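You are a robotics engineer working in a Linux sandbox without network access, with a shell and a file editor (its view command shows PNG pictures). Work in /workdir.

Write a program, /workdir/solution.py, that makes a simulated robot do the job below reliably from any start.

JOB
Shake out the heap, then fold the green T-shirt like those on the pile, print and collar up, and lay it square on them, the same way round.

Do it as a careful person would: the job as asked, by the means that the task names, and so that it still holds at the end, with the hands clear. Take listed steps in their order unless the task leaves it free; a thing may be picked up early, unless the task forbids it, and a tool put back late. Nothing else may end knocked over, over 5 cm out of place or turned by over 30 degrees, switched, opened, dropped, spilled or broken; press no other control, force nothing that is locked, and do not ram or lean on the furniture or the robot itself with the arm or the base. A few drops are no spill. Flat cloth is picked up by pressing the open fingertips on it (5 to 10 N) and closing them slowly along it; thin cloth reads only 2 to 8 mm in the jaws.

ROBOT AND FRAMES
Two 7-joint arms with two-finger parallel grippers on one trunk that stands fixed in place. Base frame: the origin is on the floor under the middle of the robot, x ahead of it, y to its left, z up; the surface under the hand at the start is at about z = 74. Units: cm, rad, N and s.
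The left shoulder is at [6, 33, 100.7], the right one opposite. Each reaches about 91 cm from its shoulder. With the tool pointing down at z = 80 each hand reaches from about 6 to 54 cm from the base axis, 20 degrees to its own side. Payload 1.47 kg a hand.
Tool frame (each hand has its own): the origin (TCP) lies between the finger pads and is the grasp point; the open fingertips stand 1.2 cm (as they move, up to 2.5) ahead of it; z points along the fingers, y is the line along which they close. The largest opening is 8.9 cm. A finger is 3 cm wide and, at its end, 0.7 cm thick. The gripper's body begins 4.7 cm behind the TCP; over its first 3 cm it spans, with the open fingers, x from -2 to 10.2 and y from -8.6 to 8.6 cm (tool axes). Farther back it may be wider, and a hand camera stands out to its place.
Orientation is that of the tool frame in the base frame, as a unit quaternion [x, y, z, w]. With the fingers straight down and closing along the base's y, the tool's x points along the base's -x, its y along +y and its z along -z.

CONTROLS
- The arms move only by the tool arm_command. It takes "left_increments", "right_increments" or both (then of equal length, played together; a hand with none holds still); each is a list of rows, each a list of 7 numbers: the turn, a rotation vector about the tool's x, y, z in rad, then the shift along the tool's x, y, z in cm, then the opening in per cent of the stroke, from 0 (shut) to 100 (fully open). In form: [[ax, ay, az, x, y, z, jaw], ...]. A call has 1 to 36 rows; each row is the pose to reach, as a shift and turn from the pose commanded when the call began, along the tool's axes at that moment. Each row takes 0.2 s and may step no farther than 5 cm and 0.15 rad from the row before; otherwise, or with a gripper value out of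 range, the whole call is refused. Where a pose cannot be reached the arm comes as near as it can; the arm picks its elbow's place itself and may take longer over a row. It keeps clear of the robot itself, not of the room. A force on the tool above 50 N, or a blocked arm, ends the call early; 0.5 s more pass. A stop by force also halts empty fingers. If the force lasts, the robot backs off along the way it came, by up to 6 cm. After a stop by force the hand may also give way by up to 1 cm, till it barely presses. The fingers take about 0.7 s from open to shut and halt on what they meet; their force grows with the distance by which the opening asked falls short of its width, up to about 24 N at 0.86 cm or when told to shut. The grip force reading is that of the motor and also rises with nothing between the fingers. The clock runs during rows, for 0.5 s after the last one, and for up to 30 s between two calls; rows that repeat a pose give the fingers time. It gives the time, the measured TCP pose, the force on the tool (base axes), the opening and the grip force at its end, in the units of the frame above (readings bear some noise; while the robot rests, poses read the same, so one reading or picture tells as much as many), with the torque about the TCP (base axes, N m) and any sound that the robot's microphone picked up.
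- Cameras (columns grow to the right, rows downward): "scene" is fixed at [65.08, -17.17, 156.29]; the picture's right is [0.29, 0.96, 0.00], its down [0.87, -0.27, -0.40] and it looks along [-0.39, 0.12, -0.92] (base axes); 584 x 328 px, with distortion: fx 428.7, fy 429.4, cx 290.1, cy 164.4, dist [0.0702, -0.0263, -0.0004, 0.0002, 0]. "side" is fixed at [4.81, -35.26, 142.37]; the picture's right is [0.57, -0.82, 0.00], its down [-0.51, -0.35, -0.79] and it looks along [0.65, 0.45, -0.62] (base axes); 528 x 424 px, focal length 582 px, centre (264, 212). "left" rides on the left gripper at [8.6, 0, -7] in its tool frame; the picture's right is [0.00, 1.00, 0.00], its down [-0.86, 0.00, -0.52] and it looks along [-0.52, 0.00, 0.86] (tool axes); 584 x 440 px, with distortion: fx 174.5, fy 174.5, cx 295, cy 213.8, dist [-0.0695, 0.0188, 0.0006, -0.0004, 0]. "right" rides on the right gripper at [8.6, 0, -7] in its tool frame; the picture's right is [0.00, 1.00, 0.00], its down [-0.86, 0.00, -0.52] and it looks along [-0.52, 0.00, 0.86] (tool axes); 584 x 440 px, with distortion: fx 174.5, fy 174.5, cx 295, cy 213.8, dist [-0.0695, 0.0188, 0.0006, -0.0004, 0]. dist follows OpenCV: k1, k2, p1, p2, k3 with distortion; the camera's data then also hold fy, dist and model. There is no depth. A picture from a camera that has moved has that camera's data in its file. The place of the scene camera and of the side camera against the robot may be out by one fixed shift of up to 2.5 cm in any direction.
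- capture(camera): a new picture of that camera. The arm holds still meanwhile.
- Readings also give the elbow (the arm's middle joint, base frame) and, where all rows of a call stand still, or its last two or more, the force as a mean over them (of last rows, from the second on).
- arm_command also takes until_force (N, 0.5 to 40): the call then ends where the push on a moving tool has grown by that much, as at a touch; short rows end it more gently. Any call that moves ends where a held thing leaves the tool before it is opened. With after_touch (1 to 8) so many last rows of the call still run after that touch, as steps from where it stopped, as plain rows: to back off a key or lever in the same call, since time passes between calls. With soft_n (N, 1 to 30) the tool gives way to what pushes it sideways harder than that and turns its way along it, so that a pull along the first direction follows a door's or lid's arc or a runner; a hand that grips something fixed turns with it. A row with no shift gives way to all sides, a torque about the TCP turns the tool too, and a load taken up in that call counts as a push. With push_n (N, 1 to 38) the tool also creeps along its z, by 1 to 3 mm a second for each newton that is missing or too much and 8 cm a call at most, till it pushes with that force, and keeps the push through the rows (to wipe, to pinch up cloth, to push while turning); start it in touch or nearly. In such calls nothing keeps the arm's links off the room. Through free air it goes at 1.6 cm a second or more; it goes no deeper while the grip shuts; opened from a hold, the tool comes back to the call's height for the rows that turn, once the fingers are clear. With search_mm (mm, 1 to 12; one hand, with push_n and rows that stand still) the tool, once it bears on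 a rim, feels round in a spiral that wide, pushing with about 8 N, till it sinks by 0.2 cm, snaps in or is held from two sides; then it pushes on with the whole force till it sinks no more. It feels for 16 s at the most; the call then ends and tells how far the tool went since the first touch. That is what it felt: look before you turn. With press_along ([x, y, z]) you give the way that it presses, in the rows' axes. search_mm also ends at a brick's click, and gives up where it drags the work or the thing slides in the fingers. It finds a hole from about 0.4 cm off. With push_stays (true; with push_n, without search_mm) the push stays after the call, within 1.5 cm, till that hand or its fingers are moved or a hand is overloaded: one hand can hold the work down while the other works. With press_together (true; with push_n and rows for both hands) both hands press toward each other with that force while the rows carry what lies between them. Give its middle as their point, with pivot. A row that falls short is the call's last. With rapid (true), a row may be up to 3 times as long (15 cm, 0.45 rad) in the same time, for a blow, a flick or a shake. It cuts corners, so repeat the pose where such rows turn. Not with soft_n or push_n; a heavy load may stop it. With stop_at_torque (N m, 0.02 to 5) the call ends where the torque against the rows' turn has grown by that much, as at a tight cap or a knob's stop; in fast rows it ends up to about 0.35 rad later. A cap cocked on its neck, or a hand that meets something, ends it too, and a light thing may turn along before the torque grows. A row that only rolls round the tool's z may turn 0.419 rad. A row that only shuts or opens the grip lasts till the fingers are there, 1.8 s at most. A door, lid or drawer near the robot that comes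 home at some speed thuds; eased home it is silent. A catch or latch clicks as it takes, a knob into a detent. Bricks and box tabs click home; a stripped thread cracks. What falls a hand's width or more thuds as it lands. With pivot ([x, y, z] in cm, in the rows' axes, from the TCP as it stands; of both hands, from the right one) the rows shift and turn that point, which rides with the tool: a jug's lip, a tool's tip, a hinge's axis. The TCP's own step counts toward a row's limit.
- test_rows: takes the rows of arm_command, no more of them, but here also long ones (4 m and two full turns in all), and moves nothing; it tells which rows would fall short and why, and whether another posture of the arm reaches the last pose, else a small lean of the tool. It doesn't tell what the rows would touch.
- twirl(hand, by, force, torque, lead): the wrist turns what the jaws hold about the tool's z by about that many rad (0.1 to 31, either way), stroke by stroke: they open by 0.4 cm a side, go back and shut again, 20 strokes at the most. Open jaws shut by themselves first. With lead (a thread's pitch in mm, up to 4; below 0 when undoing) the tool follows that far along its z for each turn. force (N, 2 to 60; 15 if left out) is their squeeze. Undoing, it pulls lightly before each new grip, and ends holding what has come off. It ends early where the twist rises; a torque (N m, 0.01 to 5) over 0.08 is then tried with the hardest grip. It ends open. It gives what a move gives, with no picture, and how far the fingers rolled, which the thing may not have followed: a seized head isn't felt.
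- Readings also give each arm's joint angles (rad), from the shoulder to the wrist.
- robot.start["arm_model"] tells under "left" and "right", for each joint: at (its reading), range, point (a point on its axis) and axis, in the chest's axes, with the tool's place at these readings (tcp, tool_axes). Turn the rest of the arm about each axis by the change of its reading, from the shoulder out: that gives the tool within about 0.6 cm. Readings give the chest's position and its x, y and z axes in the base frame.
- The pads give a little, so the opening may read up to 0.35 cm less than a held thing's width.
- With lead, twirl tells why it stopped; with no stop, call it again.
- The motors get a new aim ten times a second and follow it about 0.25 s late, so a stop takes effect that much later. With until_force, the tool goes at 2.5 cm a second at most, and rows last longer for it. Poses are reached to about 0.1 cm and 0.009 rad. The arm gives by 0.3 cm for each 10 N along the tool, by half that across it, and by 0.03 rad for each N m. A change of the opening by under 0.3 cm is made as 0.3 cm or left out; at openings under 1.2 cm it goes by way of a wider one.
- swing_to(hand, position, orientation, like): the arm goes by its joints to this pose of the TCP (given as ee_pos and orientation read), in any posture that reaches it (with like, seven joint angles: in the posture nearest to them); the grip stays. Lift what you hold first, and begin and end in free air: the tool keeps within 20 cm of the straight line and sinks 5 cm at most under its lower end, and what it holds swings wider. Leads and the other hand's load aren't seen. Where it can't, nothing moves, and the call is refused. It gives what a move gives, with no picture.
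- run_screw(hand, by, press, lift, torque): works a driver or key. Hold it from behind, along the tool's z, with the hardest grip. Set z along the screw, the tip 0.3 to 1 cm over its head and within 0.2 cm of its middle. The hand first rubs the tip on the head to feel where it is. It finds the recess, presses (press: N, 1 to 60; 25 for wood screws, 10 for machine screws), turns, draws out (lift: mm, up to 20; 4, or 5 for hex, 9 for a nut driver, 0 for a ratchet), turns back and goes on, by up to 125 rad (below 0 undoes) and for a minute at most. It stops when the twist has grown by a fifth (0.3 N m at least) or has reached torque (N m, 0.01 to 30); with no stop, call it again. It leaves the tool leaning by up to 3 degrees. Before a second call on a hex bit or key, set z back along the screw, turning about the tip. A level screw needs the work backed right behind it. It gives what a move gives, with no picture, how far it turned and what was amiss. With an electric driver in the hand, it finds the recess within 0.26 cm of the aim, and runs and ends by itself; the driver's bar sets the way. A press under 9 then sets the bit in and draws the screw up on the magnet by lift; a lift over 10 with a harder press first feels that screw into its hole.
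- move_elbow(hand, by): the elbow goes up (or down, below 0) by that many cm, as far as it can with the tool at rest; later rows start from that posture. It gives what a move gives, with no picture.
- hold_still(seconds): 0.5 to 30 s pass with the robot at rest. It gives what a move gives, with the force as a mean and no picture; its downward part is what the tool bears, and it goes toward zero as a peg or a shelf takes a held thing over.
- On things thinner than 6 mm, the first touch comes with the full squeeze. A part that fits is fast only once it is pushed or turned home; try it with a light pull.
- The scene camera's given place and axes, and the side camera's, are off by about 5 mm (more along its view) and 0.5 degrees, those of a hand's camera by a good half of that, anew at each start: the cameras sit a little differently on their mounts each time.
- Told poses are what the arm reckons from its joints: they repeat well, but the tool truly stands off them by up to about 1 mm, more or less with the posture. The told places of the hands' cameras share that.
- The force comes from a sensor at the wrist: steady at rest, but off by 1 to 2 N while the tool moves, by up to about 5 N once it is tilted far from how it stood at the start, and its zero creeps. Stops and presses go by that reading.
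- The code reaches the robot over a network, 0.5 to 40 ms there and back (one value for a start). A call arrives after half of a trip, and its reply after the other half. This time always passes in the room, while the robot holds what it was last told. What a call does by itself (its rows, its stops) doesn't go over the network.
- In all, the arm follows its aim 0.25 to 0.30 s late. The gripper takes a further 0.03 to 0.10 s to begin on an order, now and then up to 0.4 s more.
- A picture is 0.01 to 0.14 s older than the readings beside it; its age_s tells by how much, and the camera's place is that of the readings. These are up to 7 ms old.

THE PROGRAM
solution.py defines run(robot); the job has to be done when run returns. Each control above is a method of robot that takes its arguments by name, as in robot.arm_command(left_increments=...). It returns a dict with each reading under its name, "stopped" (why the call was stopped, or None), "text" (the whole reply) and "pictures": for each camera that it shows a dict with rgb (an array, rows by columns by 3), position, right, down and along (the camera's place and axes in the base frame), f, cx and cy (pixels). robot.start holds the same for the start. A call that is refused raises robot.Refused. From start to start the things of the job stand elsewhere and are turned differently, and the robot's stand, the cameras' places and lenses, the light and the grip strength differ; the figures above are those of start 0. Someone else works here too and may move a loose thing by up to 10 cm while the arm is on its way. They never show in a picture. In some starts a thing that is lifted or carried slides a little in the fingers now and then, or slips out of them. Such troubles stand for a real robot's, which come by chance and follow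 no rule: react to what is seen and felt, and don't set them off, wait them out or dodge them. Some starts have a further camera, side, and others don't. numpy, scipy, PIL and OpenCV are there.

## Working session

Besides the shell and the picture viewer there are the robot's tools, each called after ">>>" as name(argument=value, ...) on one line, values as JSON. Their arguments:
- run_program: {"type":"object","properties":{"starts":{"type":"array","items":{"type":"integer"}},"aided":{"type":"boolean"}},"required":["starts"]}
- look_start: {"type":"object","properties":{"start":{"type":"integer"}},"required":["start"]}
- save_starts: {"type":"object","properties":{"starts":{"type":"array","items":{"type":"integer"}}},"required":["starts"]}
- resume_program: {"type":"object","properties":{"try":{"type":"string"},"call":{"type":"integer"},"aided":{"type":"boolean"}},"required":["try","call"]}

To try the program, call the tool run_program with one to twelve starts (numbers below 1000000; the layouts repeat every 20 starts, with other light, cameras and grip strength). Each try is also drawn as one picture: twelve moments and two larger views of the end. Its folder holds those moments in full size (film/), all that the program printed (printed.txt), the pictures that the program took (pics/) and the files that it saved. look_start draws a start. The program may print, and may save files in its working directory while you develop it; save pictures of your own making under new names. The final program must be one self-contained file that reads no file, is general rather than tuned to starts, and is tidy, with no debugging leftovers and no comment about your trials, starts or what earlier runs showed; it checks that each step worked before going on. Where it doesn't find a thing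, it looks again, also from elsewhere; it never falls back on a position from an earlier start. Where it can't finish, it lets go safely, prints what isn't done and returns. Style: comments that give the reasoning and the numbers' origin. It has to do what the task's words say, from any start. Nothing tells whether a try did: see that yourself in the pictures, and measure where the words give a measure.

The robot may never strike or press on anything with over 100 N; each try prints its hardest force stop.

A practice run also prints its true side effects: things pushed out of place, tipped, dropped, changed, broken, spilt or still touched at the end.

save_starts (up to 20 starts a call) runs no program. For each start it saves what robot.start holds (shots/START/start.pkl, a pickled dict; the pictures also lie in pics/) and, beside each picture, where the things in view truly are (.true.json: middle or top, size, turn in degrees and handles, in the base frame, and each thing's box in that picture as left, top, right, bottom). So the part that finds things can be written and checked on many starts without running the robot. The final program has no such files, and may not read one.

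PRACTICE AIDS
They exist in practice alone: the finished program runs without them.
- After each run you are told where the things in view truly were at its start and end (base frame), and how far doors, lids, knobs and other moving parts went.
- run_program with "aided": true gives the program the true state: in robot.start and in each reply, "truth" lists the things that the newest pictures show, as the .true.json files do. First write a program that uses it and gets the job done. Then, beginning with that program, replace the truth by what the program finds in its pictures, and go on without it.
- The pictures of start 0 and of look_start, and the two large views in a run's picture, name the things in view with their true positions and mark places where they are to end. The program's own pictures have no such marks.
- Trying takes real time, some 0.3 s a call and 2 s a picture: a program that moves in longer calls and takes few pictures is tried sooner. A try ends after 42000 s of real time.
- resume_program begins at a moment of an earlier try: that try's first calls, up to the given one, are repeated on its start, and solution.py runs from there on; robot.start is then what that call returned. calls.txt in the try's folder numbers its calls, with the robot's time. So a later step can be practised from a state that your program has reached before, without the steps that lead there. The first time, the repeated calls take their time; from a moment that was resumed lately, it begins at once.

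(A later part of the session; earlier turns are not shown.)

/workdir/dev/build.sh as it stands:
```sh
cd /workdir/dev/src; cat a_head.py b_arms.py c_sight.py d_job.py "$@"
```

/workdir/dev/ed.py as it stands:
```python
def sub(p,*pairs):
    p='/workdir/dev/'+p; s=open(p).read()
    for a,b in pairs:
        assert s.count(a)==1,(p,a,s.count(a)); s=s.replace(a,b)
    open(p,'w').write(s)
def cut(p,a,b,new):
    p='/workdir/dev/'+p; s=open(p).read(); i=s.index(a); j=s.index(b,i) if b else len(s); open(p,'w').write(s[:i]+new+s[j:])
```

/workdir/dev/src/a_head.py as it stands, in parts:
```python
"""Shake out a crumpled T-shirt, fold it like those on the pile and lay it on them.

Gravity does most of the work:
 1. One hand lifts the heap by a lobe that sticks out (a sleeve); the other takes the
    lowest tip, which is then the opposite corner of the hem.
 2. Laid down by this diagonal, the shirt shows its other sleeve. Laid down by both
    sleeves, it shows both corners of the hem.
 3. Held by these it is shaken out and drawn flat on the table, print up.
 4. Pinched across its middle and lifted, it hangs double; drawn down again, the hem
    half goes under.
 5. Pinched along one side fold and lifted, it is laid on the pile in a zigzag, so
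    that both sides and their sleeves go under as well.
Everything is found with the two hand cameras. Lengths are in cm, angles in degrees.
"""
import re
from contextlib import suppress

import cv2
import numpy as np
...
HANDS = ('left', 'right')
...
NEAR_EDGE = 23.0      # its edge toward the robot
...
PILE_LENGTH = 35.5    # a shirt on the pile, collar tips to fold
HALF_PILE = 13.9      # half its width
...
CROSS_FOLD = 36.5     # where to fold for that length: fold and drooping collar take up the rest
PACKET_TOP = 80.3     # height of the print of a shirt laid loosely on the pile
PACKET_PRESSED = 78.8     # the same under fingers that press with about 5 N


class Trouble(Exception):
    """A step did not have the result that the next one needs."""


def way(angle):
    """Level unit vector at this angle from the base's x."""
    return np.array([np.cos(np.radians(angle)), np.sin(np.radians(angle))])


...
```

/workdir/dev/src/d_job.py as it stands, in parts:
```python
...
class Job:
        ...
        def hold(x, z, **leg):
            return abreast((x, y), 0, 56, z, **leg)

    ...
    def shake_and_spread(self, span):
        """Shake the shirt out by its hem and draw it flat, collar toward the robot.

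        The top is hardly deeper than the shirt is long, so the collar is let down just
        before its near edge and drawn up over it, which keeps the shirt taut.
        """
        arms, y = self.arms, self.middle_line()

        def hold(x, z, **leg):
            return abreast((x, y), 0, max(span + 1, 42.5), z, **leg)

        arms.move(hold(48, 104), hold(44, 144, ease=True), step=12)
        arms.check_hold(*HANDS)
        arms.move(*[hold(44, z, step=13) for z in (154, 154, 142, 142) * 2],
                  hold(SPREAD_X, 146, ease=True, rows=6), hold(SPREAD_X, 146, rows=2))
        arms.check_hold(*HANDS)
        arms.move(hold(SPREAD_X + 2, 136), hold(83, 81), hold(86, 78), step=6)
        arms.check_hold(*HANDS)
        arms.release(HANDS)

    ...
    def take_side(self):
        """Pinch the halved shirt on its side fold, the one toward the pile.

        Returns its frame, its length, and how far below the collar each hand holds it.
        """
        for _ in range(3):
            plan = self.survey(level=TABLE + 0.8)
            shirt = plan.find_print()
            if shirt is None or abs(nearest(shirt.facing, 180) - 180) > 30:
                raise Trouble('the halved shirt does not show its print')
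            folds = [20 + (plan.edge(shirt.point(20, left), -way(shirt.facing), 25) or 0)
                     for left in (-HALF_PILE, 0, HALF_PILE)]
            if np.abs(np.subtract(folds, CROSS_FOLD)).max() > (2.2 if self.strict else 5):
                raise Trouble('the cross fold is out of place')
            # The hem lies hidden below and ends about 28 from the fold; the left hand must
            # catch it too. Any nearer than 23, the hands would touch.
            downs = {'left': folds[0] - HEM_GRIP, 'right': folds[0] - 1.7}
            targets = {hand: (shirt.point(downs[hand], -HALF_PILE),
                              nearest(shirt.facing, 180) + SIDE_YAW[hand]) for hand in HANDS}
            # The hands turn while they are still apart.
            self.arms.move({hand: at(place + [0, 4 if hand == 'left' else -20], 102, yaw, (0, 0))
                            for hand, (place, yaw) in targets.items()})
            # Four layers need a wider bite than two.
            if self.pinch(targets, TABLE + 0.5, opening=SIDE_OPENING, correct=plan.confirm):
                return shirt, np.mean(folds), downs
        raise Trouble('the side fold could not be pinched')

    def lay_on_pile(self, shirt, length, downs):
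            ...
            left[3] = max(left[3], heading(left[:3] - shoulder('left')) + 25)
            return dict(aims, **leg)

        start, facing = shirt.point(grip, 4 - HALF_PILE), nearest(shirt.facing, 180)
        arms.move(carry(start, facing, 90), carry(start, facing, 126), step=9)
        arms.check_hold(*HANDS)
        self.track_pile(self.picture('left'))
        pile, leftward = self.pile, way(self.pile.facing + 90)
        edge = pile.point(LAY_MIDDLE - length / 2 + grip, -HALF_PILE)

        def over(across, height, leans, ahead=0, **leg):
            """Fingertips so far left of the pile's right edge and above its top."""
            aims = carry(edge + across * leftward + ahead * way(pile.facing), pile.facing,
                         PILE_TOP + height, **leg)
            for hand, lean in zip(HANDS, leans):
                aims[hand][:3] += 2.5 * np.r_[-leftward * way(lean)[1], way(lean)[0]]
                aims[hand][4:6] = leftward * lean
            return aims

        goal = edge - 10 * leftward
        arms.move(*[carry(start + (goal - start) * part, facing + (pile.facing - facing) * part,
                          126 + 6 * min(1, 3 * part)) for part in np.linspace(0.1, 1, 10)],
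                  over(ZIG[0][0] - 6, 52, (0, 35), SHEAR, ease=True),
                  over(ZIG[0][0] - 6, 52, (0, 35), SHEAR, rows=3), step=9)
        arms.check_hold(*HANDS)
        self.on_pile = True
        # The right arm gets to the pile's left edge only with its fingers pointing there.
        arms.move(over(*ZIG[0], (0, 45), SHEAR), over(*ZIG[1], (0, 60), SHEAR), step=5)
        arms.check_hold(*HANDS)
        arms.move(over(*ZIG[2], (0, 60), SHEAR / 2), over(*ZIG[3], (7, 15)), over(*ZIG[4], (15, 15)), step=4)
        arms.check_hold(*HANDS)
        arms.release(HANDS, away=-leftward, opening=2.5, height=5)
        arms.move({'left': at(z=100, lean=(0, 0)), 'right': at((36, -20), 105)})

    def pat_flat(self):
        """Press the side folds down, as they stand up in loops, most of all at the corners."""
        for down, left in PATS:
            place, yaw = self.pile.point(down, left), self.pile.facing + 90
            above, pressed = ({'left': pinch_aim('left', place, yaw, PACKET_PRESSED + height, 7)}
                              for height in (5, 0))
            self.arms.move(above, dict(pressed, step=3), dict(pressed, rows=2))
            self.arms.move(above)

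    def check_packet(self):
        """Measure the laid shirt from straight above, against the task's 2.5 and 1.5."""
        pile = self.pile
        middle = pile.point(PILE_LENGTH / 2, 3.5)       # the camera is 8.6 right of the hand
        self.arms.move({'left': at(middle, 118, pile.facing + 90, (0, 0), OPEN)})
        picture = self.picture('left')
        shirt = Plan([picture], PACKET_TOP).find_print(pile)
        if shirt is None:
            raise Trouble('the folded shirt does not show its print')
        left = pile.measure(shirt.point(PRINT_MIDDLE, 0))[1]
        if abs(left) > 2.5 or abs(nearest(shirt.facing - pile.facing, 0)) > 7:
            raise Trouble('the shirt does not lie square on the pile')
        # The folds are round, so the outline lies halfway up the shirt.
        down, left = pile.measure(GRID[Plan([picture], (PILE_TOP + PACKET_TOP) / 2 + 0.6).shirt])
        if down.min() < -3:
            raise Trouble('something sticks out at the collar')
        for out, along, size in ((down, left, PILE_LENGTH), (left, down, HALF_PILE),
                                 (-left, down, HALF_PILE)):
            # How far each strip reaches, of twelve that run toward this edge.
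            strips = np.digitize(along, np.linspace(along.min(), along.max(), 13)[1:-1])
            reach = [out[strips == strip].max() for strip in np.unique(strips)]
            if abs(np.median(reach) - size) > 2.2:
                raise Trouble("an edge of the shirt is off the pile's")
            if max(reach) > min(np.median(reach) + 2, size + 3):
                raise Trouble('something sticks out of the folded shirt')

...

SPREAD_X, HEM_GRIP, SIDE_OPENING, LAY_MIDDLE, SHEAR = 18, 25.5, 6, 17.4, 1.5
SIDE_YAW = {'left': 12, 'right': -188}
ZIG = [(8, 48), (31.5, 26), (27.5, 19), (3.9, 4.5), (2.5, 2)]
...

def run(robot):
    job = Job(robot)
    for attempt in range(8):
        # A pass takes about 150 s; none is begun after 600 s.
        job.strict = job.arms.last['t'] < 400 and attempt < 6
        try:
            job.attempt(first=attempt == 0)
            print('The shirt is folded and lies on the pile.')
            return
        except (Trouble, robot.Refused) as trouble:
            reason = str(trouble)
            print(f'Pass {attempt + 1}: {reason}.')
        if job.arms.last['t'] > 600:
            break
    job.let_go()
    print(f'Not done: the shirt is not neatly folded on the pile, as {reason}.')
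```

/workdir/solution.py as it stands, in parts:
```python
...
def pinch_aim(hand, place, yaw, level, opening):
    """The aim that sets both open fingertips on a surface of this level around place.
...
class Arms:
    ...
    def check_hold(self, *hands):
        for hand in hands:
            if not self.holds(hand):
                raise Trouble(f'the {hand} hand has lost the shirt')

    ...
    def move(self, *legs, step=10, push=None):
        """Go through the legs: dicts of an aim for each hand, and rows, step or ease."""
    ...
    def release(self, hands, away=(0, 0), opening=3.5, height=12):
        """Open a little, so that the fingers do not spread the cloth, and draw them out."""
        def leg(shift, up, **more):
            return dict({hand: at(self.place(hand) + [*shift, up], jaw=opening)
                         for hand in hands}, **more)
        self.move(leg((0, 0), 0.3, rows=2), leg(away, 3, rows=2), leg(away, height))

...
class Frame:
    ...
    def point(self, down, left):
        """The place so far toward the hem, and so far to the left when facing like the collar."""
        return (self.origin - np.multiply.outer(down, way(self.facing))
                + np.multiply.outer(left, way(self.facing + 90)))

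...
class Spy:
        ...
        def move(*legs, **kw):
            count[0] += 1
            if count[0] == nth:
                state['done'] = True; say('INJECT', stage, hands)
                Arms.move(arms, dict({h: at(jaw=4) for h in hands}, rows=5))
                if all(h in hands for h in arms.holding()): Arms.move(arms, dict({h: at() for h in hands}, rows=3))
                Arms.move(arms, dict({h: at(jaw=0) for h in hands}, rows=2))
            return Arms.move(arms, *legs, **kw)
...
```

View /workdir/view/t.jpg

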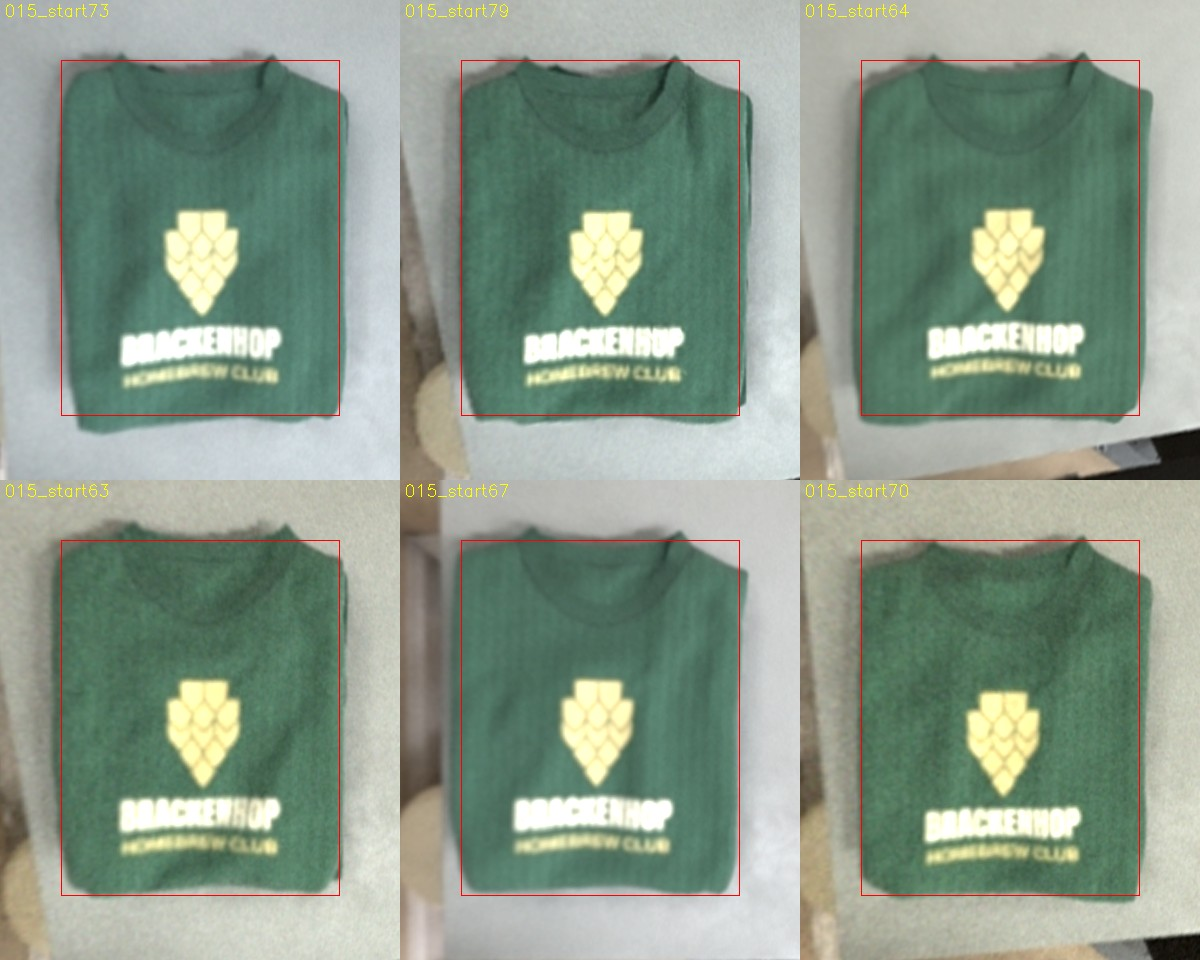

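```bash
cd /workdir/dev; cp -r src old/src_015; python3 - <<'EOF'
from ed import sub,cut
cut('src/a_head.py','"""Shake out','import re','''"""Shake out a crumpled T-shirt, fold it like those on the pile and lay it on them.

Gravity does most of the work:
 1. One hand lifts the heap by a lobe that sticks out; the other takes the lowest tip.
    That is always the end of a diagonal: a sleeve tip, or the hem's corner opposite.
 2. Laid down by this diagonal, the shirt shows its other sleeve. Laid down by both
    sleeves, it shows both corners of the hem.
 3. Held by these it is shaken out and drawn flat on the table, print up.
 4. Pinched across its middle and lifted, it hangs double; drawn down again, the hem
    half goes under.
 5. Pinched along one side fold and lifted, it is laid on the pile in a zigzag, so
    that both sides and their sleeves go under as well.
 6. The folds are patted down, and the result is measured against the pile.
A step that finds the shirt other than it should be raises Trouble, and the job begins
again from wherever the shirt is then. Everything is found with the two hand cameras.
Lengths are in cm, angles in degrees.
"""
''')
sub('src/a_head.py',
('''PACKET_TOP = 80.3     # height of the print of a shirt laid loosely on the pile
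PACKET_PRESSED = 78.8     # the same under fingers that press with about 5 N
''','''PACKET_TOP = 80.3     # height of the print of a shirt laid loosely on the pile
PACKET_PRESSED = 78.8     # the same under fingers that press with about 5 N

# Yaws at the side fold, from the way the collar faces: the fingers close across the fold,
# and both wrists can follow the half turn that brings the shirt round to the pile's way.
SIDE_YAW = {'left': 12, 'right': -188}
'''))
sub('src/d_job.py',
('''        The top is hardly deeper than the shirt is long, so the collar is let down just
        before its near edge and drawn up over it, which keeps the shirt taut.
''','''        The top is hardly deeper than the shirt is long, so the collar is let down 5
        before its near edge and drawn up over it, which keeps the shirt taut.
'''),
('''        arms.move(*[hold(44, z, step=13) for z in (154, 154, 142, 142) * 2],
                  hold(SPREAD_X, 146, ease=True, rows=6), hold(SPREAD_X, 146, rows=2))
''','''        # Rapid rows cut corners, so each end of a stroke is given twice.
        arms.move(*[hold(44, z, step=13) for z in (154, 154, 142, 142) * 2],
                  hold(NEAR_EDGE - 5, 146, ease=True, rows=6), hold(NEAR_EDGE - 5, 146, rows=2))
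'''),
('hold(SPREAD_X + 2, 136)','hold(NEAR_EDGE - 3, 136)'),
('folds[0] - HEM_GRIP','folds[0] - 25.5'),
('opening=SIDE_OPENING','opening=6'),
('''        edge = pile.point(LAY_MIDDLE - length / 2 + grip, -HALF_PILE)
''','''        # Middle goes on middle; the pile's lower shirt lies about 1 further toward the collar.
        edge = pile.point((PILE_LENGTH - 1 - length) / 2 + grip, -HALF_PILE)
'''),
('''        def over(across, height, leans, ahead=0, **leg):
            """Fingertips so far left of the pile's right edge and above its top."""
''','''        def over(across, height, ahead, leans, **leg):
            """Fingertips so far left of the pile's right edge, above it and toward its collar."""
'''))
cut('src/d_job.py','''                  over(ZIG[0][0] - 6, 52, (0, 35), SHEAR, ease=True),''','''        arms.release(HANDS, away=-leftward''','''                  over(2, 52, 1.5, (0, 35), ease=True), over(2, 52, 1.5, (0, 35), rows=3), step=9)
        arms.check_hold(*HANDS)
        self.on_pile = True
        # The far sleeve touches down at a height of 48, and at 26 only the front still
        # hangs. It hangs 1.5 askew, toward its heavier folded end, which ahead makes up for.
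        # The right arm gets to the pile's left edge only with its fingers pointing there.
        arms.move(over(8, 48, 1.5, (0, 45)), over(31.5, 26, 1.5, (0, 60)), step=5)
        arms.check_hold(*HANDS)
        # The way back keeps within the front's width of the left fold, so as not to drag
        # it, and ends 2.5 short, as the cloth that the fingers have gathered falls there.
        arms.move(over(27.5, 19, 0.75, (0, 60)), over(3.9, 4.5, 0, (7, 15)),
                  over(2.5, 2, 0, (15, 15)), step=4)
        arms.check_hold(*HANDS)
''')
cut('src/d_job.py','    def pat_flat(self):','    def check_packet','''    def pat_flat(self):
        """Press the side folds down: they stand up where they were pinched, and most at the
        left corner, where two folds cross. Fingers wide apart would leave a hump between them.
        """
        corner = [(32, 11.5), (29, 11.5), (32, 8)]
        for down, left in (*corner, (32, -11), (10, -11), (10, 11), (32.5, 12.3)):
            place, yaw = self.pile.point(down, left), self.pile.facing + 90
            above, pressed = ({'left': pinch_aim('left', place, yaw, PACKET_PRESSED + height, 2)}
                              for height in (5, 0))
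            self.arms.move(above, dict(pressed, step=3), dict(pressed, rows=2))
            self.arms.move(above)

''')
cut('src/d_job.py','SPREAD_X, HEM_GRIP','def run(robot)','')
EOF
bash build.sh > ../solution.py; awk 'length>100{print FILENAME": "FNR}' ../solution.py; sed -n '/^class Job/,$p' ../solution.py | sed -n 60,275p
```

```text
            return self.pile.point(down, left - beside)
        return self.pile.point(down + np.sign(down - PILE_LENGTH / 2) * beyond, left)

    # ------------------------------------------------------------ taking hold

    def pinch(self, targets, level=TABLE + 0.2, opening=5, hover=9, correct=None):
        """Pinch up the cloth at {hand: (place, yaw)}. Returns the places, None if it failed.

        correct(closer plan, place) gives a better place from a picture taken above it,
        or None if the shirt has moved.
        """
        arms = self.arms

        def above(height):
            return {hand: pinch_aim(hand, place, yaw, level + height, opening)
                    for hand, (place, yaw) in targets.items()}

        arms.move(above(hover), step=12)
        if correct:
            for hand, (place, yaw) in list(targets.items()):
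                place = correct(Plan([self.picture(hand)], level + 0.2, self.pile), place)
                if place is None:
                    return None
                # The fingers are 3 wide and must come down on neither the pile nor the tray.
                x, y = self.off_pile(place, 3.5)
                targets[hand] = (np.array([x, max(y, RIGHT_LIMIT)]), yaw)
        arms.move(dict(above(2), rows=2), above(0.6))
        arms.shut(list(targets), push=7)    # the task asks for 5 to 10 N
        if all(arms.holds(hand) for hand in targets):
            return {hand: place for hand, (place, _) in targets.items()}
        arms.release(list(targets))
        return None

    def pinch_tip(self, plan, hand, tip, inward, **how):
        """One finger beyond a tip and one on the cloth, so that the very tip is held."""
        arms, other = self.arms, OTHER[hand]
        yaw = heading(inward) - 90 * SIDE[hand]
        if arms.holds(other):
            yaw = nearest(yaw, 105 * SIDE[hand], 180)      # either finger will do
        else:
            # The shirt will hang from this hand. With this yaw the finger on the cloth is
            # the lower one when the arm reaches up, so the shirt hangs without a twist.
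            # The wrist turns 150 either way from the middle of its range.
            middle = heading(tip - shoulder(hand)[:2]) + 180 * SIDE[hand]
            yaw = np.clip(nearest(yaw, middle), middle - 150, middle + 150)
            aside = SIDE[other] * max(SIDE[other] * tip[1] + 30, 10)
            arms.move({other: at((38, aside), 120, 90 * SIDE[other]),
                       hand: at(tip, 106, yaw, (0, 0))}, step=12)
            arms.untwist(hand)
        return self.pinch({hand: (tip + 2.1 * inward, yaw)}, correct=plan.follow, **how)

    def take_lobe(self):
        """Pinch the part that sticks out of the heap furthest; returns the hand that has it."""
        for attempt in range(6):
            plan = Plan(self.look(), TABLE + 1, self.pile, tall=True)
            x, y = 59, (-24, 4)[attempt % 2]       # where to look if nothing shows from there
            if plan.shirt.any():
                x, y = GRID[plan.shirt].mean(axis=0)
            # Seen from both its sides, the heap's height does not widen it.
            pictures = self.look(x=np.clip(x + 9, 38, 68), y=np.clip(y, -24, 4))
            plan = Plan(pictures, TABLE + 1, self.pile, tall=True)
            choices = [(hand, tip, inward) for tip, inward in plan.lobes() for hand in HANDS
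                       if np.linalg.norm(tip - shoulder(hand)[:2]) < 76      # in reach
                       and tip[0] > NEAR_EDGE + 2 and tip[1] > RIGHT_LIMIT + 6
                       and np.allclose(self.off_pile(tip, 2), tip)]
            if not choices:
                continue
            hand, tip, inward = choices[attempt // 3 * 2 % len(choices)]
            if self.pinch_tip(plan, hand, tip, inward, level=TABLE + 0.8, hover=15):
                return hand
        raise Trouble('the heap could not be found or pinched')

    def take_back(self):
        """Pinch the shirt off the pile, in the middle, where the fingers meet no edge of that."""
        for down in (18, 12, 24):
            if self.pinch({'left': (self.pile.point(down, 0), 90)}, level=PACKET_PRESSED):
                self.on_pile = False
                return 'left'
        self.on_pile = False
        raise Trouble('the shirt could not be taken off the pile')

    def take_lowest(self, holder):
        """Hang the shirt from holder and take its lowest tip. Returns the span between them.

        The other hand comes from the side, nearly level, with its camera below it: the
        tip then shows against the room, and the fingers close across the cloth.
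        """
        arms, taker, side = self.arms, OTHER[holder], SIDE[holder]
        top = np.array([50, -4 + 10 * side, 165])      # the arm's full reach
        bearing = 100 * side
        ahead = np.r_[way(bearing) * np.sin(np.radians(75)), -np.cos(np.radians(75))]
        aside = np.r_[way(bearing - 90 * side), 0]

        def facing(tip, back, out=0.0):
            return {taker: at(tip - back * ahead + out * aside, None, bearing - 360 * side,
                              way(bearing) * 75, OPEN)}

        def sight():
            picture = self.picture(taker)
            return picture.eye, picture.lowest_ray(self.pile)

        if arms.place(holder)[2] < 100:
            arms.move({holder: at(z=104), taker: at(yaw=-110 * side)})
        arms.move({holder: at(top, None, 90 * side, (0, 0)), 'ease': True,
                   **facing(np.r_[top[:2], 84], 27, 7)}, {holder: at(), 'rows': 3}, step=12)
        for _ in range(3):
            arms.check_hold(holder)
            # A first line of sight, cut with the upright plane under the holding hand.
            eye, ray = sight()
            tip = eye + ray * ((top - eye)[:2] @ way(bearing)) / (ray[:2] @ way(bearing))
            for back, out in ((15, -5), (9, 3)):       # closer ones, each cut with the one before
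                tip[2] = max(tip[2], 80.5)
                arms.move(dict(facing(tip + 1.6 * UP, back, out), rows=3))
                (old_eye, old_ray), (eye, ray) = (eye, ray), sight()
                depth = np.linalg.lstsq(np.c_[ray, -old_ray], old_eye - eye, rcond=None)[0][0]
                expected = (tip - eye) @ ray
                tip = eye + ray * np.clip(depth, expected - back / 2, expected + back / 2)
            # 1.6 above the tip it fills the 3 wide fingers; the camera must clear the table.
            arms.move(dict(facing(np.r_[tip[:2], max(tip[2] + 1.6, 84)], -0.3), rows=3))
            arms.shut([taker])
            if arms.holds(taker):
                return np.linalg.norm(tip - top)
            arms.move({taker: at(jaw=OPEN), 'rows': 2}, dict(facing(tip + 2 * UP, 25, 7), rows=6))
        raise Trouble('the lowest tip of the shirt could not be taken')

    # ------------------------------------------------------------ spreading

    def lay_diagonal(self, holder, at_corner):
        """Lay the shirt down by its diagonal and let go of one end; returns both ends.

        The lowest point is always an end of a diagonal, so if the first hold was not at a
        corner, the second is, and the hands change roles.
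        """
        arms, middle = self.arms, np.array([40, -10.0])
        for changes in range(3):
            span, taker, side = self.take_lowest(holder), OTHER[holder], SIDE[holder]
            yaws = (90, -270) if holder == 'left' else (270, -90)
            # Its own weight stretches the hanging shirt by 3; it is carried without that.
            apart = min(span - 3, DIAGONAL - 1.5)
            arms.move({holder: at((46, -4 + 26 * side), 146),
                       taker: at((46, -4 - 10 * side), 104, lean=way(100 * side) * 55)},
                      abreast(middle, 10, apart, 122, yaws), dict(both(), rows=2))
            arms.check_hold(*HANDS)
            if changes == 2 or span > DIAGONAL - 6 and (at_corner or changes):
                break
            arms.move({holder: at(jaw=OPEN), 'rows': 3})
            holder = taker
        # Drawn 10 degrees to the left, the trailing part stays off the pile.
        end = abreast(middle + 35 * way(10), 10, apart, 80, yaws)
        end['left'][2] = 83     # this hand ends over the pile
        arms.move(abreast(middle + 8 * way(10), 10, apart, 113, yaws), end, step=7)
        arms.check_hold(*HANDS)
        ends = {hand: arms.place(hand)[:2] for hand in HANDS}
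        arms.release([taker], opening=4)
        return ends

    def read_diagonal(self, plan, ends):
        """What trails behind the laid diagonal: its tip and the way that points, the hand
        that should take it, and the hand that may stay on meanwhile, if any."""
        leftward = unit(ends['left'] - ends['right'])
        backward = way(heading(leftward) + 90)
        along, behind = (GRID - ends['right']) @ leftward, (GRID - ends['right']) @ backward
        if area(plan.shirt & (behind > 26)) < 80:       # an open shirt has 300 there
            # It is wound round this diagonal, and unwinds only when hung by another tip.
            tip = plan.farthest(backward)
            return tip, backward, 'left' if tip[1] > -10 else 'right', None
        # From a corner of the hem the outline runs hollow, by way of the armpit; from a
        # sleeve it bulges over the shoulder. Either way it is 3 or more off its chord.
        depths = [6, 20, behind[plan.shirt].max() - 2]
        start, bend, end = (plan.farthest(-leftward, np.abs(behind - depth) < 1) @ leftward
                            for depth in depths)
        sleeve_end = 'left' if bend > np.interp(20, depths[::2], [start, end]) else 'right'
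        outward = unit(backward - SIDE[sleeve_end] * leftward)
        tip = plan.farthest(outward, behind > 24)
        # Pleats may hide most of the print, but the back shows no ink at all.
        chest = (np.abs(along - 36 - 5 * SIDE[sleeve_end]) < 12) & (np.abs(behind - 14) < 9)
        if area(chest & (plan.pale > 0.5)) > 0.5:
            return tip, outward, OTHER[sleeve_end], sleeve_end
        # With the back up, each sleeve lies at the hand that must not have it.
        return tip, outward, sleeve_end, None

    def take_trailing(self, ends):
        """Pinch what trails behind the diagonal; returns the hand that has it."""
        arms = self.arms
        for _ in range(4):
            holding = arms.holding()
            plan = self.survey([hand for hand in HANDS if hand not in holding])
            tip, outward, taker, keeper = self.read_diagonal(plan, ends)
            if holding and holding != [keeper]:
                arms.release(holding, opening=4)
            elif self.pinch_tip(plan, taker, tip, -outward):
                return taker
        raise Trouble('the trailing tip of the shirt could not be pinched')

    def take_sleeves(self, holder, at_corner):
        """From one hand's hold, get a sleeve tip into each hand, the print facing ahead."""
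        for _ in range(4):
            holder = self.take_trailing(self.lay_diagonal(holder, at_corner))
            if self.arms.holds(OTHER[holder]):
                return
            at_corner = True
        raise Trouble('the sleeves were not found')

    def lay_by_sleeves(self):
        """With the tips 56 apart (they span 71) the body hangs straight and lands hem first.

        The hem touches down while moving ahead, so that it trails and is not turned under.
        """
        arms, y = self.arms, max(self.middle_line(), -16)

        def hold(x, z, **leg):
            return abreast((x, y), 0, 56, z, **leg)

        arms.move(both(z=91), hold(46, 132), hold(26, 138, ease=True, rows=5),
                  hold(26, 138, rows=2))
        arms.check_hold(*HANDS)
```

```bash
cd /workdir; wc solution.py; python3 -c "import solution; print('ok')"; grep -nE "SPREAD_X|ZIG|SHEAR|PATS|LAY_MIDDLE|HEM_GRIP|SIDE_OPENING" solution.py; python3 -m pyflakes solution.py 2>&1 | head
```

```text
 1089  6849 54251 solution.py
ok
python3.13: No module named pyflakes
```

```bash
cd /workdir; sed -n 1,420p solution.py
```

```text
"""Shake out a crumpled T-shirt, fold it like those on the pile and lay it on them.

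Gravity does most of the work:
 1. One hand lifts the heap by a lobe that sticks out; the other takes the lowest tip.
    That is always the end of a diagonal: a sleeve tip, or the hem's corner opposite.
 2. Laid down by this diagonal, the shirt shows its other sleeve. Laid down by both
    sleeves, it shows both corners of the hem.
 3. Held by these it is shaken out and drawn flat on the table, print up.
 4. Pinched across its middle and lifted, it hangs double; drawn down again, the hem
    half goes under.
 5. Pinched along one side fold and lifted, it is laid on the pile in a zigzag, so
    that both sides and their sleeves go under as well.
 6. The folds are patted down, and the result is measured against the pile.
A step that finds the shirt other than it should be raises Trouble, and the job begins
again from wherever the shirt is then. Everything is found with the two hand cameras.
Lengths are in cm, angles in degrees.
"""
import re
from contextlib import suppress

import cv2
import numpy as np
from scipy import ndimage
from scipy.optimize import minimize
from scipy.spatial.transform import Rotation

HANDS = ('left', 'right')
SIDE = {'left': 1, 'right': -1}
OTHER = {'left': 'right', 'right': 'left'}
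UP = np.array([0, 0, 1.0])
OPEN = 8.9            # the jaws' full stroke

TABLE = 74.0          # height of the top, from the task
NEAR_EDGE = 23.0      # its edge toward the robot
RIGHT_LIMIT = -46.5   # the tray of bottles stands beyond y = -51; a hand needs 4.5 beside it

# Measures from pictures of the shirt lying flat and of those on the pile.
HALF_BODY = 23.5      # middle line to side seam
DIAGONAL = 73.6       # sleeve tip to the opposite corner of the hem
PILE_LENGTH = 35.5    # a shirt on the pile, collar tips to fold
HALF_PILE = 13.9      # half its width
PILE_TOP = 77.1       # height of its print
CROSS_FOLD = 36.5     # where to fold for that length: fold and drooping collar take up the rest
PACKET_TOP = 80.3     # height of the print of a shirt laid loosely on the pile
PACKET_PRESSED = 78.8     # the same under fingers that press with about 5 N

# Yaws at the side fold, from the way the collar faces: the fingers close across the fold,
# and both wrists can follow the half turn that brings the shirt round to the pile's way.
SIDE_YAW = {'left': 12, 'right': -188}


class Trouble(Exception):
    """A step did not have the result that the next one needs."""


def way(angle):
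    """Level unit vector at this angle from the base's x."""
    return np.array([np.cos(np.radians(angle)), np.sin(np.radians(angle))])


def heading(vector):
    return float(np.degrees(np.arctan2(vector[1], vector[0])))


def unit(vector):
    return np.asarray(vector, float) / np.linalg.norm(vector)


def nearest(angle, reference, period=360):
    """The equivalent of angle that lies closest to reference."""
    return (angle - reference + period / 2) % period - period / 2 + reference


# ---------------------------------------------------------------- arms

FINGERS_DOWN = Rotation.from_quat([0, 1, 0, 0])


def at(place=(), z=None, yaw=None, lean=None, jaw=None):
    """A hand's aim: x, y, z, yaw, lean toward x and y, opening. What is left out stays.

    At yaw 0 the fingers close along y and the camera is on the robot's side.
    """
    aim = np.full(7, np.nan)
    aim[:len(place)] = place
    for index, value in ((2, z), (3, yaw), (slice(4, 6), lean), (6, jaw)):
        if value is not None:
            aim[index] = value
    return aim


def both(**aim):
    return {hand: at(**aim) for hand in HANDS}


def abreast(middle, facing, span, z, yaws=(90, -90), **leg):
    """Both hands side by side, span apart, across the direction facing."""
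    return dict({hand: at(np.add(middle, way(facing + 90) * SIDE[hand] * span / 2), z,
                          facing + yaw, (0, 0)) for hand, yaw in zip(HANDS, yaws)}, **leg)


def shoulder(hand):
    return np.array([6, 33 * SIDE[hand], 100.7])


def stretch(hand, place, fingers):
    """Distance from the shoulder to the wrist joint; the arm is straight at about 63.

    From the arm model: the joint lies 24.7 behind the TCP and 7.6 off the tool's axis.
    """
    wrist = place - shoulder(hand) - 24.7 * fingers
    along = np.sum(wrist * fingers, axis=-1)
    return np.hypot(along, np.linalg.norm(wrist - along[..., None] * fingers, axis=-1) - 7.6)


def tilt(lean):
    """The rotation that swings hanging fingers toward lean."""
    lean = np.radians(lean)
    return Rotation.from_rotvec(np.stack([lean[..., 1], -lean[..., 0], 0 * lean[..., 0]], -1))


def orientation(hand, aim):
    """The tool's rotation; it leans further from the shoulder where the reach needs that."""
    outward = unit((aim[:3] - shoulder(hand))[:2])
    tilts = tilt(aim[4:6] + np.arange(0, 125, 0.5)[:, None] * outward)
    need = stretch(hand, aim[:3], tilts.apply([0, 0, -1]))
    least = int(np.argmax(need <= max(62.5, need.min() + 0.7)))
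    return tilts[least] * Rotation.from_euler('z', aim[3], degrees=True) * FINGERS_DOWN


def pinch_aim(hand, place, yaw, level, opening):
    """The aim that sets both open fingertips on a surface of this level around place.

    For reach the hand leans only about the closing line, which keeps both tips level.
    """
    outward = way(yaw) * np.sign(way(yaw) @ (place - shoulder(hand)[:2]))
    leans = np.arange(46)[:, None] * outward
    need = stretch(hand, np.r_[place, level + 2.5], tilt(leans).apply([0, 0, -1]))
    lean = leans[int(np.argmax(need <= max(62, need.min())))]
    aim = at(place, level + 2.5, yaw, lean, opening)
    across, _, fingers = orientation(hand, aim).as_matrix().T
    # The tips swing on an arc: their distance from the TCP was felt on the table.
    tips = fingers * np.interp(opening, [0, 3, 5, 7, OPEN], [2.47, 2.54, 2.35, 1.9, 1.24])
    # A leaning finger, 3 wide, touches with its lower corner.
    corner = -across * np.clip(6 * across[2], -1, 1) * 1.5
    aim[:2] -= (tips + corner / 2)[:2]
    aim[2] = level - tips[2] + 1.5 * abs(across[2])
    return aim


class Arms:
    """Moves the hands to absolute aims, by way of the robot's relative rows."""

    def __init__(self, robot):
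        self.robot = robot
        self.last = robot.start
        self.aim = {hand: np.zeros(7) for hand in HANDS}
        for hand in HANDS:
            shut = self.last[hand + '_grip_force'] > 8
            self.aim[hand][6] = 0 if shut else self.width(hand)
            self.settle(hand)

    def pose(self, hand):
        return (np.array(self.last[hand + '_ee_pos'], float),
                Rotation.from_quat(self.last[hand + '_orientation']))

    def place(self, hand):
        return self.aim[hand][:3].copy()

    def width(self, hand):
        return self.last[hand + '_grip_width']

    def holds(self, hand):
        """Cloth reads 0.2 to 0.8 in the shut jaws, nothing 0, and a shirt of the pile over 2."""
        return self.aim[hand][6] == 0 and 0.08 < self.width(hand) < 1.6

    def holding(self):
        return [hand for hand in HANDS if self.holds(hand)]

    def check_hold(self, *hands):
        for hand in hands:
            if not self.holds(hand):
                raise Trouble(f'the {hand} hand has lost the shirt')

    def settle(self, hand):
        """Take the measured pose as the aim."""
        place, rotation = self.pose(hand)
        fingers = rotation.apply([0, 0, 1])
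        lean = way(heading(fingers)) * np.degrees(np.arccos(min(1, -fingers[2])))
        yaw = (tilt(lean).inv() * rotation * FINGERS_DOWN.inv()).as_rotvec(degrees=True)[2]
        self.aim[hand][:6] = [*place, nearest(yaw, self.aim[hand][3]), *lean]

    def track(self, legs, step, turn):
        """Cut the legs into rows of {hand: (aim, rotation)}, at most step and turn (rad) apart."""
        hands = [hand for hand in HANDS if any(hand in leg for leg in legs)]
        now, rows = {hand: self.aim[hand] for hand in hands}, []
        for leg in legs:
            goal = {hand: leg.get(hand, at()) for hand in hands}
            goal = {hand: np.where(np.isnan(aim), now[hand], aim) for hand, aim in goal.items()}
            for count in range(leg.get('rows', 1), 200):
                part = np.arange(count + 1)[:, None] / count
                if leg.get('ease'):
                    part = 0.3 * part + 0.7 * part ** 2 * (3 - 2 * part)
                aims = {hand: now[hand] + part * (goal[hand] - now[hand]) for hand in hands}
                steps = np.vstack([np.diff(each, axis=0) for each in aims.values()])
                if (np.linalg.norm(steps[:, :3], axis=1).max() > leg.get('step', step) + 1e-6
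                        or np.abs(steps[:, 3]).max() > np.degrees(turn)):
                    continue
                turns = {hand: [orientation(hand, aim) for aim in aims[hand]] for hand in hands}
                if all((a.inv() * b).magnitude() <= turn
                       for each in turns.values() for a, b in zip(each, each[1:])):
                    break
            rows += [{hand: (aims[hand][i], turns[hand][i]) for hand in hands}
                     for i in range(1, count + 1)]
            now = goal
        return rows

    def move(self, *legs, step=10, push=None):
        """Go through the legs: dicts of an aim for each hand, and rows, step or ease."""
        options = {'push_n': push} if push else {'rapid': True}
        track = self.track(legs, step, 0.14 if push else 0.37)
        while track:
            # Calls stay short, so that a slip is noticed before the shirt is carried far.
            part = track[:int(np.ceil(len(track) / np.ceil(len(track) / 16)))]
            rows = {}
            for hand in part[0]:
                place, rotation = self.pose(hand)
                rows[hand + '_increments'] = [
                    [*(rotation.inv() * turn).as_rotvec().tolist(),
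                     *rotation.inv().apply(aim[:3] - place).tolist(),
                     float(np.clip(aim[6] / OPEN * 100, 0, 100))]
                    for aim, turn in (row[hand] for row in part)]
            self.last = self.robot.arm_command(**rows, **options)
            short = re.search(r'out of reach.*?row (\d+)', self.last['text'])
            done = min(int(short.group(1)), len(part)) if short else len(part)
            miss = 0
            for hand, (aim, _) in part[done - 1].items():
                self.aim[hand] = aim.copy()
                miss = max(miss, np.linalg.norm(self.pose(hand)[0] - aim[:3]))
                if push:
                    self.aim[hand][:3] = self.pose(hand)[0]
            if self.last['stopped'] or (short and miss > 2.5):
                for hand, (aim, _) in part[0].items():
                    self.aim[hand][3] = (self.aim[hand][3] + aim[3]) / 2
                    self.settle(hand)
                # Open fingers that were pressed on cloth are told to have lost it as they rise.
                if 'left the tool' in (self.last['stopped'] or '') and all(
                        aim[6] > 0 for aim in self.aim.values()):
                    return self.move(legs[-1], step=step)
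                raise Trouble(self.last['stopped'] or 'a hand fell short of its aim')
            track = track[done:]

    def shut(self, hands, push=None):
        """Shut the fingers slowly; with push, they first get 0.6 s to bear on the cloth.

        Rows that change only the opening each wait for the fingers; a wiggle of
        0.7 degrees makes them plain rows of 0.2 s.
        """
        still = {hand: at() for hand in hands}
        closing = [{hand: at(yaw=self.aim[hand][3] + 0.7 * (i % 2),
                             jaw=self.aim[hand][6] * (1 - i / 4)) for hand in hands}
                   for i in range(1, 5)]
        self.move(*[still] * (3 if push else 0), *closing, push=push)
        if any(self.width(hand) > 1 for hand in hands):     # the gripper was slow to begin
            self.move(dict(still, rows=2))

    def release(self, hands, away=(0, 0), opening=3.5, height=12):
        """Open a little, so that the fingers do not spread the cloth, and draw them out."""
        def leg(shift, up, **more):
            return dict({hand: at(self.place(hand) + [*shift, up], jaw=opening)
                         for hand in hands}, **more)
        self.move(leg((0, 0), 0.3, rows=2), leg(away, 3, rows=2), leg(away, height))

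    def untwist(self, hand):
        """Bring a twisted arm back to elbow up and wrist straight, which has most range."""
        joints = self.last[hand + '_joint angles']
        if abs(joints[2]) < 0.6 and abs(joints[4]) < 1.2:
            return
        aim = self.aim[hand]
        bearing = heading(aim[:2] - shoulder(hand)[:2])
        like = [np.radians(-SIDE[hand] * bearing), -0.2, 0, 1.7, 0, 1.6,
                np.radians(SIDE[hand] * (aim[3] - bearing) - 180)]
        try:
            self.last = self.robot.swing_to(
                hand=hand, position=aim[:3].tolist(), like=[float(q) for q in like],
                orientation=orientation(hand, aim).as_quat().tolist())
        except self.robot.Refused:
            pass    # the arm still works as it is, with less range


# ---------------------------------------------------------------- sight

CELLS = 4                             # per cm, in a plan of the table
CORNER = np.array([20.0, -56.0])      # a plan covers the top from here to (96, 50)
GRID = np.stack(np.meshgrid(np.arange(76 * CELLS), np.arange(106 * CELLS), indexing='ij'),
                -1) / CELLS + CORNER


def sample(layer, places):
    """Values of a plan's layer at these places on the table."""
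    cells = np.moveaxis((np.asarray(places) - CORNER) * CELLS, -1, 0)
    return ndimage.map_coordinates(layer, cells, output=float, order=1)


def largest(mask):
    labels, count = ndimage.label(mask)
    return labels == 1 + np.argmax(np.bincount(labels.ravel())[1:]) if count else mask


def area(layer):
    return layer.sum() / CELLS ** 2


def shrink(mask, by):
    return ndimage.distance_transform_edt(mask) > by * CELLS


class Frame:
    """Where a shirt lies: the point between its collar tips, and the way its collar faces."""

    def __init__(self, x, y, facing):
        self.origin, self.facing = np.array([x, y]), facing

    def point(self, down, left):
        """The place so far toward the hem, and so far to the left when facing like the collar."""
        return (self.origin - np.multiply.outer(down, way(self.facing))
                + np.multiply.outer(left, way(self.facing + 90)))

    def measure(self, places):
        """The inverse of point."""
        offset = np.asarray(places) - self.origin
        return -offset @ way(self.facing), offset @ way(self.facing + 90)


class Picture:
    """A hand camera's picture, its geometry, and which of its pixels are green cloth."""

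    def __init__(self, data, cast=None):
        self.eye = np.array(data['position'], float)
        self.axes = np.array([data['right'], data['down'], data['along']], float)
        self.focal = np.array([data['f'], data.get('fy', data['f'])])
        self.centre = np.array([data['cx'], data['cy']])
        self.dist = np.array(data.get('dist', [0] * 5), float)
        # The offset of 4 keeps the grain of dark pixels out of the colour ratios.
        rgb = cv2.GaussianBlur(data['rgb'].astype(np.float32), (0, 0), 0.7) + 4
        self.red = rgb[..., 0]
        ratios = np.log(rgb[..., 1:2] / rgb[..., ::2])
        # The hand's own fingers and body fill a wedge at the picture's foot.
        rows, columns = np.indices(self.red.shape)
        self.clear = rows < 226 + 0.75 * np.maximum(np.abs(columns - self.centre[0]) - 115, 0)
        if cast is None:      # the grey table shows this camera's colour cast
            table = self.flatten(np.dstack([ratios, self.clear]), TABLE)[20:280, 40:380]
            table = table[table[..., 2] > 0.99, :2]
            cast = np.median(table[table[:, 0] < np.percentile(table[:, 0], 10) + 0.15], axis=0)
        self.cast = cast
        # Against the table, the cloth's log(green/red) is up by 0.3 to 0.4 and its
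        # log(green/blue) by 0.15; half of the first is the edge.
        over_red, over_blue = np.moveaxis(ratios - cast, -1, 0)
        self.green = (over_red > 0.16) & (over_blue > 0.03)

    def pixels(self, points):
        """Where these points show; those far outside the lens's field go off the picture."""
        x, y, depth = np.moveaxis((points - self.eye) @ self.axes.T, -1, 0)
        x, y = x / np.maximum(depth, 0.1), y / np.maximum(depth, 0.1)
        k1, k2, p1, p2, k3 = self.dist
        r2 = np.minimum(x * x + y * y, 1e3)
        gain = 1 + r2 * (k1 + r2 * (k2 + r2 * k3))
        seen = np.stack([x * gain + 2 * p1 * x * y + p2 * (r2 + 2 * x * x),
                         y * gain + 2 * p2 * x * y + p1 * (r2 + 2 * y * y)], -1)
        return np.where(r2[..., None] < 6.5, seen * self.focal + self.centre, -1e3)

    def rays(self, pixels):
        level = ((pixels - self.centre) / self.focal).reshape(-1, 1, 2)
        level = cv2.undistortPoints(level, np.eye(3), self.dist).reshape(-1, 2)
        rays = np.c_[level, np.ones(len(level))] @ self.axes
        return rays / np.linalg.norm(rays, axis=1, keepdims=True)

    def flatten(self, image, level):
        """The image laid onto the plane at this level, as a plan."""
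        pixels = self.pixels(np.dstack([GRID, np.full(GRID.shape[:2], level)]))
        return cv2.remap(image.astype(np.float32), pixels.astype(np.float32), None,
                         cv2.INTER_LINEAR)

    def shows_pile(self, pile, places):
        """Whether the lines of sight to these points pass through the pile.

        The box is 1.5 wider than a folded shirt all round and 2 more at the collar,
        as the lower shirt lies a little off.
        """
        hit = np.zeros(places.shape[:-1], bool)
        drop = np.minimum(places[..., 2:] - self.eye[2], -1e-6)
        for level in np.linspace(TABLE, PILE_TOP + 0.4, 5):
            down, left = pile.measure(
                self.eye[:2] + (places[..., :2] - self.eye[:2]) * (level - self.eye[2]) / drop)
            hit |= (down > -3.5) & (down < PILE_LENGTH + 1.5) & (np.abs(left) < HALF_PILE + 1.5)
        return hit

    def lowest_ray(self, pile):
        """The line of sight to the lowest tip of the hanging shirt, seen from its side."""
        rows, columns = np.nonzero(ndimage.binary_opening(self.green))
        if len(rows) < 300:
            raise Trouble('the hanging shirt is not in view')
        rays = self.rays(np.c_[columns, rows])
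        free = ~self.shows_pile(pile, self.eye + rays)
        mask = np.zeros_like(self.green)
        mask[rows[free], columns[free]] = True
        rays = rays[largest(mask)[rows, columns]]
        if len(rays) < 300:
            raise Trouble('the hanging shirt is not in view')
        return unit(rays[rays[:, 2] < rays[:, 2].min() + 0.012].mean(axis=0))


def print_pattern():
    """Points (down, left) around the print, and how much ink they carry, less the mean.

    Measured on the pile: a hop cone above one bold and one faint line of text.
    """
    down, left = np.meshgrid(np.arange(12.5, 33.5, 0.25), np.arange(-10, 10.1, 0.25), indexing='ij')
    cone = np.interp(down, [15.2, 16.7, 16.9, 20, 23, 26.1], [2.2, 2.3, 3.5, 3.6, 2, 0.3], -1, -1)
    ink = (np.abs(left) < cone) + (np.abs(left) < 7.8) * (
```

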